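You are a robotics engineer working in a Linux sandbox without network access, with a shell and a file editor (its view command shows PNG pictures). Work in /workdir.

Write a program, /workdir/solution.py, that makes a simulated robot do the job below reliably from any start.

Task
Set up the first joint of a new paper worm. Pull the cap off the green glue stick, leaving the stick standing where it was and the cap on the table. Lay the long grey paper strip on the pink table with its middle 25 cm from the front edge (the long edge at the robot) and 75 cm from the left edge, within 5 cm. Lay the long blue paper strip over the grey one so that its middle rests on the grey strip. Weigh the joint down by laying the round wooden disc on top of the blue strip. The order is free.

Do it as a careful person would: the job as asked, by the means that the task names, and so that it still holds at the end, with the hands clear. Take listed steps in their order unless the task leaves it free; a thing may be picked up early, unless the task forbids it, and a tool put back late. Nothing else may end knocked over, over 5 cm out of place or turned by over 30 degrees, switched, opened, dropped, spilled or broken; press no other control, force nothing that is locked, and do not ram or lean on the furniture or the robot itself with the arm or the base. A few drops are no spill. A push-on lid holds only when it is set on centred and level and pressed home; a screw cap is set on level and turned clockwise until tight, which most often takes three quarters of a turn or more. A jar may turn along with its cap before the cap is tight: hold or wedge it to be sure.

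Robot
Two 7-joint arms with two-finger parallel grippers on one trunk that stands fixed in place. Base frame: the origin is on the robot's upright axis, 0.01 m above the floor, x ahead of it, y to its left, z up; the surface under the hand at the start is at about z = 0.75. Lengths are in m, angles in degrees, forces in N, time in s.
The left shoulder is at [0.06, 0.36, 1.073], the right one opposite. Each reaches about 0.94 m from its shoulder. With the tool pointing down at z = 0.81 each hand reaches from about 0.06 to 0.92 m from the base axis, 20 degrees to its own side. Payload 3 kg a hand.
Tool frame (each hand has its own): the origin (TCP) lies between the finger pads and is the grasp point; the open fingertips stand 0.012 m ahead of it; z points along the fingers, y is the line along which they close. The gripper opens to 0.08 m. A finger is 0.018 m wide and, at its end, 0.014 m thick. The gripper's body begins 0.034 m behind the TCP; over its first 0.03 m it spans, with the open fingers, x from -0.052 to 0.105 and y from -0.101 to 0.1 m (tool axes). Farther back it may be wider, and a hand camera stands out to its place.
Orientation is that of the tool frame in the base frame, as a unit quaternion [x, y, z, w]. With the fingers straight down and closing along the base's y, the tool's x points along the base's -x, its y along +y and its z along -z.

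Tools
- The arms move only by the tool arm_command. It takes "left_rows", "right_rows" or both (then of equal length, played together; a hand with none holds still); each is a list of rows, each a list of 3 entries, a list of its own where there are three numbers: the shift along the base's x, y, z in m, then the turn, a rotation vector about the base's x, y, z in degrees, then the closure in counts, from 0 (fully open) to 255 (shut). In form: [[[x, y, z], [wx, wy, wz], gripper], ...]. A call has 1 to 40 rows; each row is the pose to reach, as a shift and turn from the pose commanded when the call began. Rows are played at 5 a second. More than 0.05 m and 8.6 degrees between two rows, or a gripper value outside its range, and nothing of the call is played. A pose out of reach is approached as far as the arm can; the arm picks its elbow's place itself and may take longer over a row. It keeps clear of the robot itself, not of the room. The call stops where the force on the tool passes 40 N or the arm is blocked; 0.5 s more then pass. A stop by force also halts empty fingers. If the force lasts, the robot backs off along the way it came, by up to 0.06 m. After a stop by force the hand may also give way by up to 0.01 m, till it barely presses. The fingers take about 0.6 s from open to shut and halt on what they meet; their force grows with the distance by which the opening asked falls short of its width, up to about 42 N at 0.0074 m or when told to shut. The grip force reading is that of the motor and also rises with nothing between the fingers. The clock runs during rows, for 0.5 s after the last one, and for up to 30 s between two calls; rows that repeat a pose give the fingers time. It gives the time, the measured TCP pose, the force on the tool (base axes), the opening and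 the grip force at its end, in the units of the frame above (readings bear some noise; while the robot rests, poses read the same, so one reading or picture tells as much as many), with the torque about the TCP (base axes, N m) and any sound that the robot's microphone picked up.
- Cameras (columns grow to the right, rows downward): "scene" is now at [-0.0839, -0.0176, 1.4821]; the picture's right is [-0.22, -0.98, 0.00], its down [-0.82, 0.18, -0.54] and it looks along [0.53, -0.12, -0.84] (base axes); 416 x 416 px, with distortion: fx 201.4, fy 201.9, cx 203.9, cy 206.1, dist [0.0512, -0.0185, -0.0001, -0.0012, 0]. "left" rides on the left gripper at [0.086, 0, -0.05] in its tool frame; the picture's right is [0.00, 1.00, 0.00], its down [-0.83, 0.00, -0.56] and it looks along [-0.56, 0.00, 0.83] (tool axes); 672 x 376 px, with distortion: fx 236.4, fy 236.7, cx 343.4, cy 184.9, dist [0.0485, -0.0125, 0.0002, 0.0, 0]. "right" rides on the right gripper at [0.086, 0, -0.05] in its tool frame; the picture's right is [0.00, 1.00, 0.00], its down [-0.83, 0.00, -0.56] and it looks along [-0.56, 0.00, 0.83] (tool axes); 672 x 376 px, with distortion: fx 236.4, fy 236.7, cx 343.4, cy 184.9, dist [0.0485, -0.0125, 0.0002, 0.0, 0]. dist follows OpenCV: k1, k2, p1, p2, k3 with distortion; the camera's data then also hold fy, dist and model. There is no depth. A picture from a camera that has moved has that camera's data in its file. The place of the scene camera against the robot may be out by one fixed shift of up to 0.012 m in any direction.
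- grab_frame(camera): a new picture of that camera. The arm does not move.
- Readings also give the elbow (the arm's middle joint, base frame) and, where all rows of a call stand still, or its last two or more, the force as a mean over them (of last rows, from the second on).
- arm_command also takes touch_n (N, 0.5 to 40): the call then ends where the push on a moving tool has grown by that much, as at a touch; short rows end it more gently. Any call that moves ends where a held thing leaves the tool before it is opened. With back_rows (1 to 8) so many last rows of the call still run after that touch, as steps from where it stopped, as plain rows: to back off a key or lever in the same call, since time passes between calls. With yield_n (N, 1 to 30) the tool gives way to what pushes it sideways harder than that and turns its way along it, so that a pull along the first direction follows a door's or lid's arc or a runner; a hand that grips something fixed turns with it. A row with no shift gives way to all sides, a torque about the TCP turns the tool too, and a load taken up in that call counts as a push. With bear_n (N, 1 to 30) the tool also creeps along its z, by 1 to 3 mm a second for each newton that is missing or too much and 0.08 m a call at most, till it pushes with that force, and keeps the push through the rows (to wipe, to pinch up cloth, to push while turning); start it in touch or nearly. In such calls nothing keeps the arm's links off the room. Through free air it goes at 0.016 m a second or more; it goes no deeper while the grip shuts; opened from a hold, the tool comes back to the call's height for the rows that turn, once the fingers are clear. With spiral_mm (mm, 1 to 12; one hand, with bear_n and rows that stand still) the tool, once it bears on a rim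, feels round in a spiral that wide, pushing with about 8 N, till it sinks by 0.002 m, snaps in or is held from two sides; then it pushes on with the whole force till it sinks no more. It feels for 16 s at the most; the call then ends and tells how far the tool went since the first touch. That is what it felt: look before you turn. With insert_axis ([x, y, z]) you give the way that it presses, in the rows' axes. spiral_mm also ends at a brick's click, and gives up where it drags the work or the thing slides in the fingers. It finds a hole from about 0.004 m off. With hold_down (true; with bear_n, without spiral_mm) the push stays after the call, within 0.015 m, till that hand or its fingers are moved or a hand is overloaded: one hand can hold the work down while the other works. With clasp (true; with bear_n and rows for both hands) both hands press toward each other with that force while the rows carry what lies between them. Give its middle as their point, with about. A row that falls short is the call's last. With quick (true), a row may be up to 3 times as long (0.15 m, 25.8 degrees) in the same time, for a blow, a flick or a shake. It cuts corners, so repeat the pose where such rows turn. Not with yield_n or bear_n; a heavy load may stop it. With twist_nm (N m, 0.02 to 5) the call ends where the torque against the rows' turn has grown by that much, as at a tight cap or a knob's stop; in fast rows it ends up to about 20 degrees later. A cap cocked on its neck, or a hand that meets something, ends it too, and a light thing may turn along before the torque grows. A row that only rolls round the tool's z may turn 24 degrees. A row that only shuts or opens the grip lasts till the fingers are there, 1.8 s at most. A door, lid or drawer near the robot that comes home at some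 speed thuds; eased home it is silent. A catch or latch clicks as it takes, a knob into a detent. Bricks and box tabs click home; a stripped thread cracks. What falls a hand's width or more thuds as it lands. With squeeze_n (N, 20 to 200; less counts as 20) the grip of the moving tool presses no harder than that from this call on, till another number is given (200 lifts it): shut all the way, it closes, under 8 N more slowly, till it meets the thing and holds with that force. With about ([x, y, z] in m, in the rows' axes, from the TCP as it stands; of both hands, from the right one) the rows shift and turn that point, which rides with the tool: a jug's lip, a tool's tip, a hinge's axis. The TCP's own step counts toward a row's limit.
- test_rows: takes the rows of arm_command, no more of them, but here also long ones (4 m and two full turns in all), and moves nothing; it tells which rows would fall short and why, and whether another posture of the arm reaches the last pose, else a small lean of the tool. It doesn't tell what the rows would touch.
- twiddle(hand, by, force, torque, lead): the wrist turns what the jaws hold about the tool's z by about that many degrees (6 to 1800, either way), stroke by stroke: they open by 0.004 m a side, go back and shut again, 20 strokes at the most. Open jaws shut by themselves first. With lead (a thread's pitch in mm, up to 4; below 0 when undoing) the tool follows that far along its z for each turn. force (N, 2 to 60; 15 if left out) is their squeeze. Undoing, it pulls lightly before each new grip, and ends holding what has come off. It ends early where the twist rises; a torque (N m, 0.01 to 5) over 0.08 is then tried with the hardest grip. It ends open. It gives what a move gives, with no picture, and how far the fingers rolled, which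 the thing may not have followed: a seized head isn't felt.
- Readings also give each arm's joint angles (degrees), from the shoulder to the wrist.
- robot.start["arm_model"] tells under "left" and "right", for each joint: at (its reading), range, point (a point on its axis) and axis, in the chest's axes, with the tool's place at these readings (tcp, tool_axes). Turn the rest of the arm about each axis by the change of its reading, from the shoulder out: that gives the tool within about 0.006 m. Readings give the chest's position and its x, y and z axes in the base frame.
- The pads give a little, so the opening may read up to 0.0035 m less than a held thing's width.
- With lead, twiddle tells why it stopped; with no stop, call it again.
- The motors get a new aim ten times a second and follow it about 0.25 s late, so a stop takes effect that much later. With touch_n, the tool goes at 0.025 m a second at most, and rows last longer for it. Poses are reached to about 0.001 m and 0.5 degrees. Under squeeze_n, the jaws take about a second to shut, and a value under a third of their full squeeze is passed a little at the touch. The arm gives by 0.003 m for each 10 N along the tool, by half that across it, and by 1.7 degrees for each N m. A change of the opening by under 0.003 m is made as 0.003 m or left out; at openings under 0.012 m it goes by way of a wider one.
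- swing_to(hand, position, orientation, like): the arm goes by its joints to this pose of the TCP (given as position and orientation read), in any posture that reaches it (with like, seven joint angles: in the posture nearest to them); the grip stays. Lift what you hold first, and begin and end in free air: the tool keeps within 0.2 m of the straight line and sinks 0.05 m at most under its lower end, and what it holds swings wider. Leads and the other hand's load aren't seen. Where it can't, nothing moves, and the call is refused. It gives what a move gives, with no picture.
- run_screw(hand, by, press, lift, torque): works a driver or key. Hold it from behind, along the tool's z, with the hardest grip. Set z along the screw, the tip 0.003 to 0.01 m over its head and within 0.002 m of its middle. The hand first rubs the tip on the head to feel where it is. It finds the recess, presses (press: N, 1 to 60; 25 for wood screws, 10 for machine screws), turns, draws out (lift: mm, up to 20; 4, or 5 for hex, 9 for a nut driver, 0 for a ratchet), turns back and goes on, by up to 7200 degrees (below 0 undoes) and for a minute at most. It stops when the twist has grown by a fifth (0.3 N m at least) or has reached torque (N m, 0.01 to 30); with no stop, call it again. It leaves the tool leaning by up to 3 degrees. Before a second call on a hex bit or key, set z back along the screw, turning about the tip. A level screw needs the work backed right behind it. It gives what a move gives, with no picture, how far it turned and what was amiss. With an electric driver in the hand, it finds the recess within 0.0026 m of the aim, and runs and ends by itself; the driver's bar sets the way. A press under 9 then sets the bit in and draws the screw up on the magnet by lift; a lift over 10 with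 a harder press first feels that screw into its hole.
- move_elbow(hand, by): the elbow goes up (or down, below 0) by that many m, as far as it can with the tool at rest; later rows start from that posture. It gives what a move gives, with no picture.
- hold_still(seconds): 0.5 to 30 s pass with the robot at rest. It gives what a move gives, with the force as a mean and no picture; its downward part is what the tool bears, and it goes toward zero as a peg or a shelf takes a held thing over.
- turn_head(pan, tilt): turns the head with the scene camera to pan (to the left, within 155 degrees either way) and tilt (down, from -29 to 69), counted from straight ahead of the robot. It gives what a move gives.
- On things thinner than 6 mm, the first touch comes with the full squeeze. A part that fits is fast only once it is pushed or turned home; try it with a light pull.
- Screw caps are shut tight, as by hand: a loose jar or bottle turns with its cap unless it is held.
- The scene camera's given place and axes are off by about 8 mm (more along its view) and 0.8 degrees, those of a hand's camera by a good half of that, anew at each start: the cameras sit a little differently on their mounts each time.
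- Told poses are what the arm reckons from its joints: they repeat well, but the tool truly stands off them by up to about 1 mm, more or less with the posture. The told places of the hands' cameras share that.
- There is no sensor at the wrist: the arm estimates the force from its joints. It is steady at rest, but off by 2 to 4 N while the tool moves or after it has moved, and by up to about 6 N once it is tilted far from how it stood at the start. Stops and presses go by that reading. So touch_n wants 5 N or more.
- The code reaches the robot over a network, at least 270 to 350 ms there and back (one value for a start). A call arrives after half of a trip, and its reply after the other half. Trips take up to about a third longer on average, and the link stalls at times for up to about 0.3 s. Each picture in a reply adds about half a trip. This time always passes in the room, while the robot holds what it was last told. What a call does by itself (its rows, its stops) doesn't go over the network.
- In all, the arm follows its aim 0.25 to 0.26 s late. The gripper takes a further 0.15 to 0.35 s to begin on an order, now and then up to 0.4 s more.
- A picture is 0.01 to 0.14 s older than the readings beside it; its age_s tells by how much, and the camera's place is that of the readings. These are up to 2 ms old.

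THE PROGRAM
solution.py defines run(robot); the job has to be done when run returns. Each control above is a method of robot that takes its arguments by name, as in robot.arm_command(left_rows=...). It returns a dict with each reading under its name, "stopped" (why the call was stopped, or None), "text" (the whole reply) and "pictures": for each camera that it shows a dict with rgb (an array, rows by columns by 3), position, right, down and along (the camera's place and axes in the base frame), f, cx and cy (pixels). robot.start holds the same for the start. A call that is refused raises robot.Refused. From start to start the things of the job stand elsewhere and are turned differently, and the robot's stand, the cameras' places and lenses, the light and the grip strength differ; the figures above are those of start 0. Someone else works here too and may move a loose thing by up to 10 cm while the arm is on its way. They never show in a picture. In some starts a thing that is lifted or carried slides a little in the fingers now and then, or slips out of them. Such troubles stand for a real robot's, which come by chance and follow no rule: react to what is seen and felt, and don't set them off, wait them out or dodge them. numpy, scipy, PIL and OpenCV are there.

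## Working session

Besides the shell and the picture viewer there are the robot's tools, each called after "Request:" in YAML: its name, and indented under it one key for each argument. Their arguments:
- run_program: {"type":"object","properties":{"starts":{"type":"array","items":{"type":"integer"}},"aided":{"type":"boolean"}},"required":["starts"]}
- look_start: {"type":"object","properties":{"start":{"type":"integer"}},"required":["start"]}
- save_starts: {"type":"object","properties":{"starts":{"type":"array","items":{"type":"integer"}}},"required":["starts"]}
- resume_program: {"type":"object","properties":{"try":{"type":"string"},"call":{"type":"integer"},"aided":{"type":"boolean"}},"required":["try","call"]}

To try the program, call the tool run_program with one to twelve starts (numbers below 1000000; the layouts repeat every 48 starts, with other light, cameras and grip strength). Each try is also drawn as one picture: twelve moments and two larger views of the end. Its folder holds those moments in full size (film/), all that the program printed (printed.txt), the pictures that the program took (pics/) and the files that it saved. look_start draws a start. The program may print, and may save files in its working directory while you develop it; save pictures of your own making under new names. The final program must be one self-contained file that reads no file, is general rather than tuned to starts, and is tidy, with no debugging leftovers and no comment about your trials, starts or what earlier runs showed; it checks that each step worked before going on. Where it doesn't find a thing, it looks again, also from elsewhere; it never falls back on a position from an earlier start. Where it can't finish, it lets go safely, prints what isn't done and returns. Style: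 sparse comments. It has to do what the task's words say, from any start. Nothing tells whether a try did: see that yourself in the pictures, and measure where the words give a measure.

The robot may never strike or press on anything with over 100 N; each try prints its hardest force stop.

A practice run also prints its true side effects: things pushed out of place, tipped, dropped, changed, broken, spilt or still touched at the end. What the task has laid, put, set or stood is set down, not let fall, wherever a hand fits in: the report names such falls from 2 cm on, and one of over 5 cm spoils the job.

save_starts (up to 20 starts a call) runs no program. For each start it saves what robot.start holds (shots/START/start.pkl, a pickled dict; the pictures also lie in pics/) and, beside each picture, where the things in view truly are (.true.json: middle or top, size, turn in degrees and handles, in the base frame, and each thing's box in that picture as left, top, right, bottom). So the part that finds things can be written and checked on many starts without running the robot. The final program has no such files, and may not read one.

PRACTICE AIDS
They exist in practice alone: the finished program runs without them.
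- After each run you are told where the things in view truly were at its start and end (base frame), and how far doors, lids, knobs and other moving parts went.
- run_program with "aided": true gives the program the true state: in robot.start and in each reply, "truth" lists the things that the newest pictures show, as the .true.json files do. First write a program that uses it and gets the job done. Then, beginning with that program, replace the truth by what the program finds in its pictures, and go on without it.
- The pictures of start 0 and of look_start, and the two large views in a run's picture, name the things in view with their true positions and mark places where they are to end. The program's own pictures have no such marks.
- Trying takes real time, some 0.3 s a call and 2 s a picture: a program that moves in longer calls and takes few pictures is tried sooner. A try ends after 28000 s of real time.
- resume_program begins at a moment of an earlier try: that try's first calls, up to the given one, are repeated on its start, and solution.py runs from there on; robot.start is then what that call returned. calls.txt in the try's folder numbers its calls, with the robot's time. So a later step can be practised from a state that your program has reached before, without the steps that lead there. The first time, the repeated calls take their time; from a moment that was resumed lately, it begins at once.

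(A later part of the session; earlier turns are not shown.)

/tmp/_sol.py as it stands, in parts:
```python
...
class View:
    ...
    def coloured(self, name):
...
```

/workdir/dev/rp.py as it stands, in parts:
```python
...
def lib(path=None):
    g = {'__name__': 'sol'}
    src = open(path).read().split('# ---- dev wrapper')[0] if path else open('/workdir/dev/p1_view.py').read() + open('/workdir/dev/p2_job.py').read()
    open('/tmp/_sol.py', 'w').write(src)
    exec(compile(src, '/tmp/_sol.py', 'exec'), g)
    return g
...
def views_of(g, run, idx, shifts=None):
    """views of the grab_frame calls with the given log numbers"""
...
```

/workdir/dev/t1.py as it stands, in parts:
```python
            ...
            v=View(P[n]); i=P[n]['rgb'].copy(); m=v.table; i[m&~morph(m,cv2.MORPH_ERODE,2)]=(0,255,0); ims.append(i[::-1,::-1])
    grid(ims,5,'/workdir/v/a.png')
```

View /workdir/runs/012_start4/film.png

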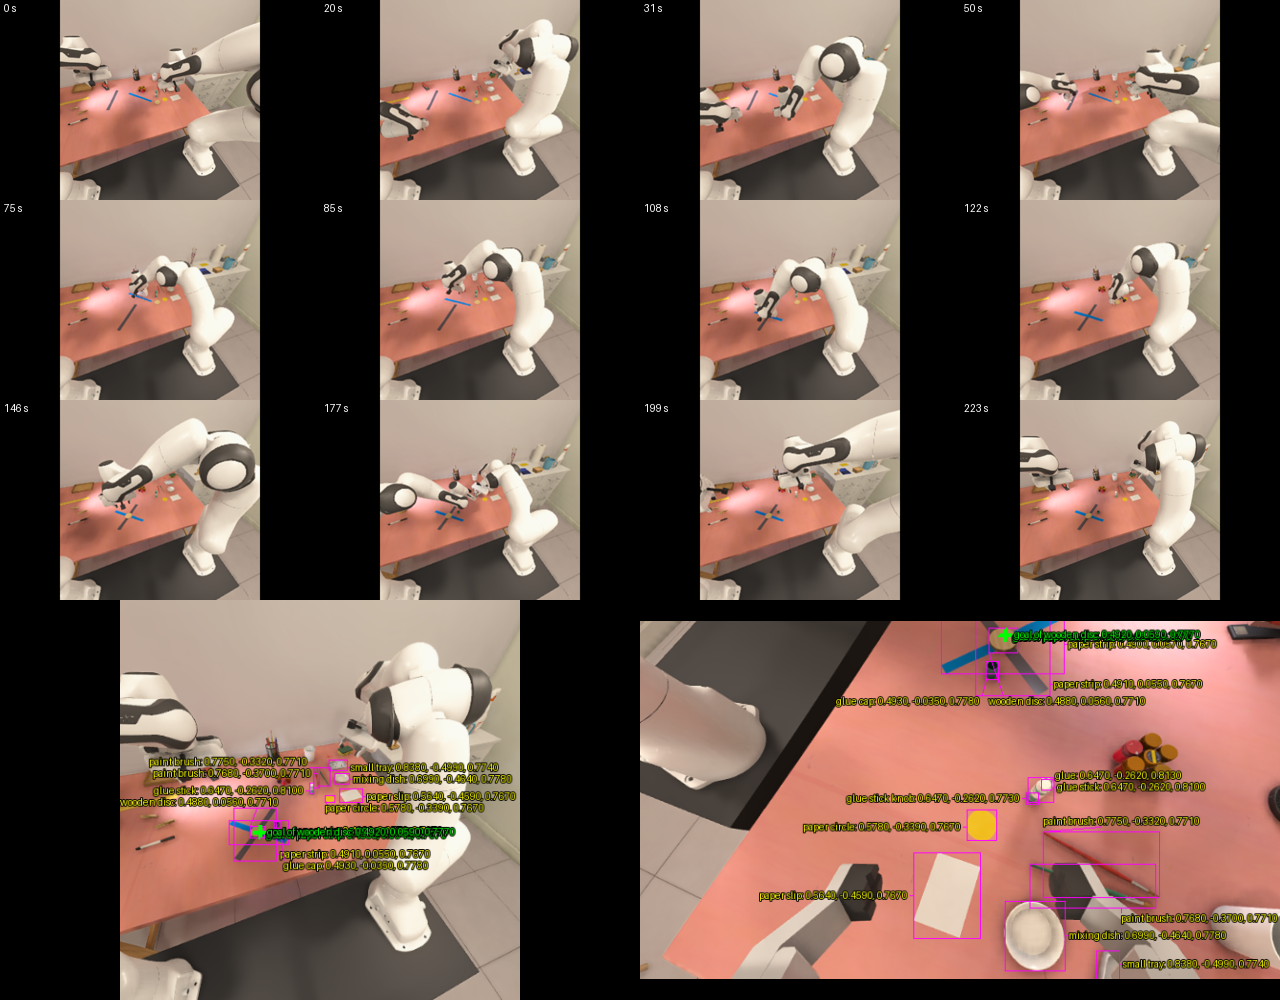

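```bash
cd /workdir && cat > dev/pe.py <<'EOF'
# perception errors over all pictures of aided runs
import sys; sys.path.insert(0,'/workdir/dev')
from rp import *
from multiprocessing import Pool
def truth(o,g):
    T={}
    for t in o.get('truth',[]):
        nm=t['name']
        if nm=='paper strip':
            c=np.array(t['own_corners']); nm='grey' if np.sort(g['length'](c-np.roll(c,1,0)))[:2].sum()>0.055 else 'blue'
        elif nm=='wooden disc': nm='disc'
        T[nm]=t
    return T
def calib(g,run):
    from scipy.spatial.transform import Rotation
    s,calls=pickle.load(open(f'{run}/calls.pkl','rb')); log={int(l.split()[0]):l.split()[2] for l in open(f'{run}/log.txt') if l[0].isdigit()}
    sh={}
    for i,st in log.items():
        if st.startswith('calibrate') and calls[i-1][0]=='grab_frame':
            h=calls[i-1][1]['camera']; r=calls[i-2][2]
            x=g['camera_shift'](g['View'](calls[i-1][2]['pictures'][h]),np.array(r[h+'_position']),Rotation.from_quat(r[h+'_orientation']).as_matrix())
            if x is not None: sh[h]=x
    z=[t for t in s['truth'] if 'table' in t['name']][0]
    z=[v for k,v in z.items() if k in('centre','top')][0][2]
    return calls,log,sh,z
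G=lib()
def one(run):
    g=G; calls,log,sh,z=calib(g,run); out=[]; errs=[]
    idx=[i for i in log if calls[i-1][0]=='grab_frame' and ('look' in log[i] or 'tour' in log[i])][:45]
    for i,v in zip(idx,views_of(g,run,idx,sh)):
        T=truth(calls[i-1][2],g)
        for n in ('grey','blue','disc'):
            on=lambda xy:np.ones(np.shape(xy)[:-1],bool)
            at=g['find_disc'](v,z,on) if n=='disc' else g['find_strip'](v,n,z,on)
            if at is not None:
                e=(at[:2]-T[n]['centre'][:2])*1000 if n in T else np.array([999,999])
                errs.append(np.hypot(*e))
                if np.hypot(*e)>5: out.append(f'{run} {i} {log[i]} {n} {e.round(1)}')
    return out,errs
if __name__=='__main__':
    E=[]
    for o,e in Pool(6).map(one,sys.argv[1:]): E+=e; print('\n'.join(o)) if o else 0
    print(len(E),np.percentile(E,[50,90,99]).round(1))
EOF
nproc; time python3 dev/pe.py runs/012_start*
```

```text
2
runs/012_start0 4 survey/tour/snapshot blue [6.3 1.2]
runs/012_start0 6 survey/tour/snapshot blue [ 3.6 -4.5]
runs/012_start0 8 survey/tour/snapshot grey [-2.2  4.7]
runs/012_start0 8 survey/tour/snapshot blue [-2.5  5. ]
runs/012_start0 47 bridge/look/view/snapshot disc [3.9 3.3]
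runs/012_start0 66 survey/tour/snapshot blue [5.3 3.6]
runs/012_start0 76 survey/tour/snapshot blue [5.4 3.7]
runs/012_start0 80 survey/tour/snapshot disc [ 577.9 1023.5]
runs/012_start0 84 survey/tour/snapshot grey [7.4 4.3]
runs/012_start0 84 survey/tour/snapshot blue [7.1 3.4]
runs/012_start0 94 survey/tour/snapshot blue [5.1 3.6]
runs/012_start0 102 survey/tour/snapshot grey [7.1 4. ]
runs/012_start0 102 survey/tour/snapshot blue [6.8 3.1]
runs/012_start0 108 survey/tour/snapshot grey [359.1 860.4]
runs/012_start0 110 survey/tour/snapshot grey [4.5 4.2]
runs/012_start0 112 survey/tour/snapshot grey [ 7.4 -5.5]
runs/012_start0 112 survey/tour/snapshot blue [ 5.  -4.4]
runs/012_start0 120 survey/tour/snapshot blue [5.6 3.7]
runs/012_start0 128 survey/tour/snapshot grey [7.2 4.6]
runs/012_start0 128 survey/tour/snapshot blue [6.5 3.1]
runs/012_start1 4 survey/tour/snapshot blue [-6.4 -1.9]
runs/012_start1 6 survey/tour/snapshot disc [-3.1  5. ]
runs/012_start1 46 bridge/look/view/snapshot blue [-5.5  1.6]
runs/012_start1 109 survey/tour/snapshot disc [-1.6  8.3]
runs/012_start18 8 survey/tour/snapshot grey [-9.1 -0.2]
runs/012_start18 8 survey/tour/snapshot blue [-7.1  1. ]
runs/012_start18 78 survey/tour/snapshot disc [-3.4  6.3]
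runs/012_start18 80 survey/tour/snapshot grey [657.2 167.6]
runs/012_start18 80 survey/tour/snapshot blue [-5.6 -2.2]
runs/012_start18 98 move_disc/look/view/snapshot grey [-0.6  5.6]
runs/012_start18 98 move_disc/look/view/snapshot blue [0.1 5.1]
runs/012_start18 115 move_disc/look/view/snapshot grey [-0.9  5.1]
runs/012_start18 146 survey/tour/snapshot disc [-3.1  6.9]
runs/012_start18 148 survey/tour/snapshot blue [-5.6 -1.6]
runs/012_start18 166 move_disc/look/view/snapshot grey [-6.1  0.5]
runs/012_start18 166 move_disc/look/view/snapshot blue [-5.5 -0.9]
runs/012_start18 183 move_disc/look/view/snapshot blue [-5.2 -1.3]
runs/012_start31 4 survey/tour/snapshot blue [-8.2  2.8]
runs/012_start31 4 survey/tour/snapshot disc [-5.5  2.1]
runs/012_start31 6 survey/tour/snapshot blue [-0.6  7.9]
runs/012_start31 6 survey/tour/snapshot disc [-3.1  6.7]
runs/012_start31 8 survey/tour/snapshot blue [-5.   2.1]
runs/012_start31 23 clear_disc/move_disc/look/view/snapshot blue [-3.2  4.5]
runs/012_start31 30 survey/tour/snapshot blue [-7.9  2.6]
runs/012_start31 32 survey/tour/snapshot blue [-0.5  8.1]
runs/012_start31 32 survey/tour/snapshot disc [-3.4  8.2]
runs/012_start31 34 survey/tour/snapshot blue [-5.4  2.4]
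runs/012_start31 53 slide/look/view/snapshot blue [3.2 8.6]
runs/012_start31 76 bridge/look/view/snapshot grey [-4.2  4.5]
runs/012_start31 76 bridge/look/view/snapshot blue [-3.2  5.5]
runs/012_start31 90 bridge/look/view/snapshot grey [-4.7  4.5]
runs/012_start31 108 survey/tour/snapshot blue [-7.5  1.4]
runs/012_start31 108 survey/tour/snapshot disc [-6.2  2.8]
runs/012_start31 110 survey/tour/snapshot disc [-3.2  8.7]
runs/012_start31 116 survey/tour/snapshot grey [-6.1  4.7]
runs/012_start31 116 survey/tour/snapshot blue [-7.4  3.2]
runs/012_start31 116 survey/tour/snapshot disc [-5.9  4.3]
runs/012_start31 167 move_disc/look/view/snapshot grey [ 670.6 -257.2]
runs/012_start31 196 survey/tour/snapshot grey [-6.6  1.4]
runs/012_start31 196 survey/tour/snapshot blue [-6.9  0.7]
runs/012_start31 196 survey/tour/snapshot disc [-5.9  2.3]
runs/012_start31 198 survey/tour/snapshot disc [-3.2  7.9]
runs/012_start4 4 survey/tour/snapshot blue [-0.2 -5.2]
runs/012_start4 6 survey/tour/snapshot blue [-3.6 -4.4]
runs/012_start4 62 move_disc/look/view/snapshot blue [ 1.9 -5.6]
runs/012_start9 6 survey/tour/snapshot blue [-3.5  4.4]
runs/012_start9 6 survey/tour/snapshot disc [-3.3  5.6]
runs/012_start9 39 slide/look/view/snapshot blue [-2.6  6.7]
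runs/012_start9 94 move_disc/look/view/snapshot grey [ 232.7 -431.8]
runs/012_start9 99 survey/tour/snapshot grey [-5.1 -1.9]
runs/012_start9 99 survey/tour/snapshot blue [-5.  -3.7]
runs/012_start9 133 survey/tour/snapshot grey [-5.5 -2.1]
runs/012_start9 133 survey/tour/snapshot blue [-5.6 -4.1]
289 [  3.2   7.1 683.1]
real	0m7.322s
user	0m10.574s
sys	0m2.245s
```

```bash
cd /workdir && cat > dev/sv.py <<'EOF'
# sv.py mask run:call run:call ...  -> v/a.png
import sys; sys.path.insert(0,'/workdir/dev')
from rp import *
g=lib(); ims=[]
for a in sys.argv[2:]:
    run,i=a.split(':'); v=views_of(g,'runs/'+run,[int(i)])[0]
    im=v.rgb.astype(np.uint8)[...,::-1].copy()
    for m,c in zip(sys.argv[1].split(','),((0,255,0),(0,255,255),(255,255,0))):
        if m=='none': continue
        e=v.table if m=='table' else v.coloured(m); im[e&~g['morph'](e,cv2.MORPH_ERODE,1)]=c
    im=im[::-1,::-1].copy(); cv2.putText(im,a,(4,14),0,0.45,(0,0,0),1); ims.append(im)
if len(ims)%2 and len(ims)>1: ims.append(ims[0]*0)
cv2.imwrite('/workdir/v/a.png',np.vstack([np.hstack(ims[i:i+2]) for i in range(0,len(ims),2)]))
EOF
python3 dev/sv.py grey,wood 012_start9:92 012_start9:94 012_start31:165 012_start31:167 012_start18:80 012_start0:80
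```

```text
(no output)
```

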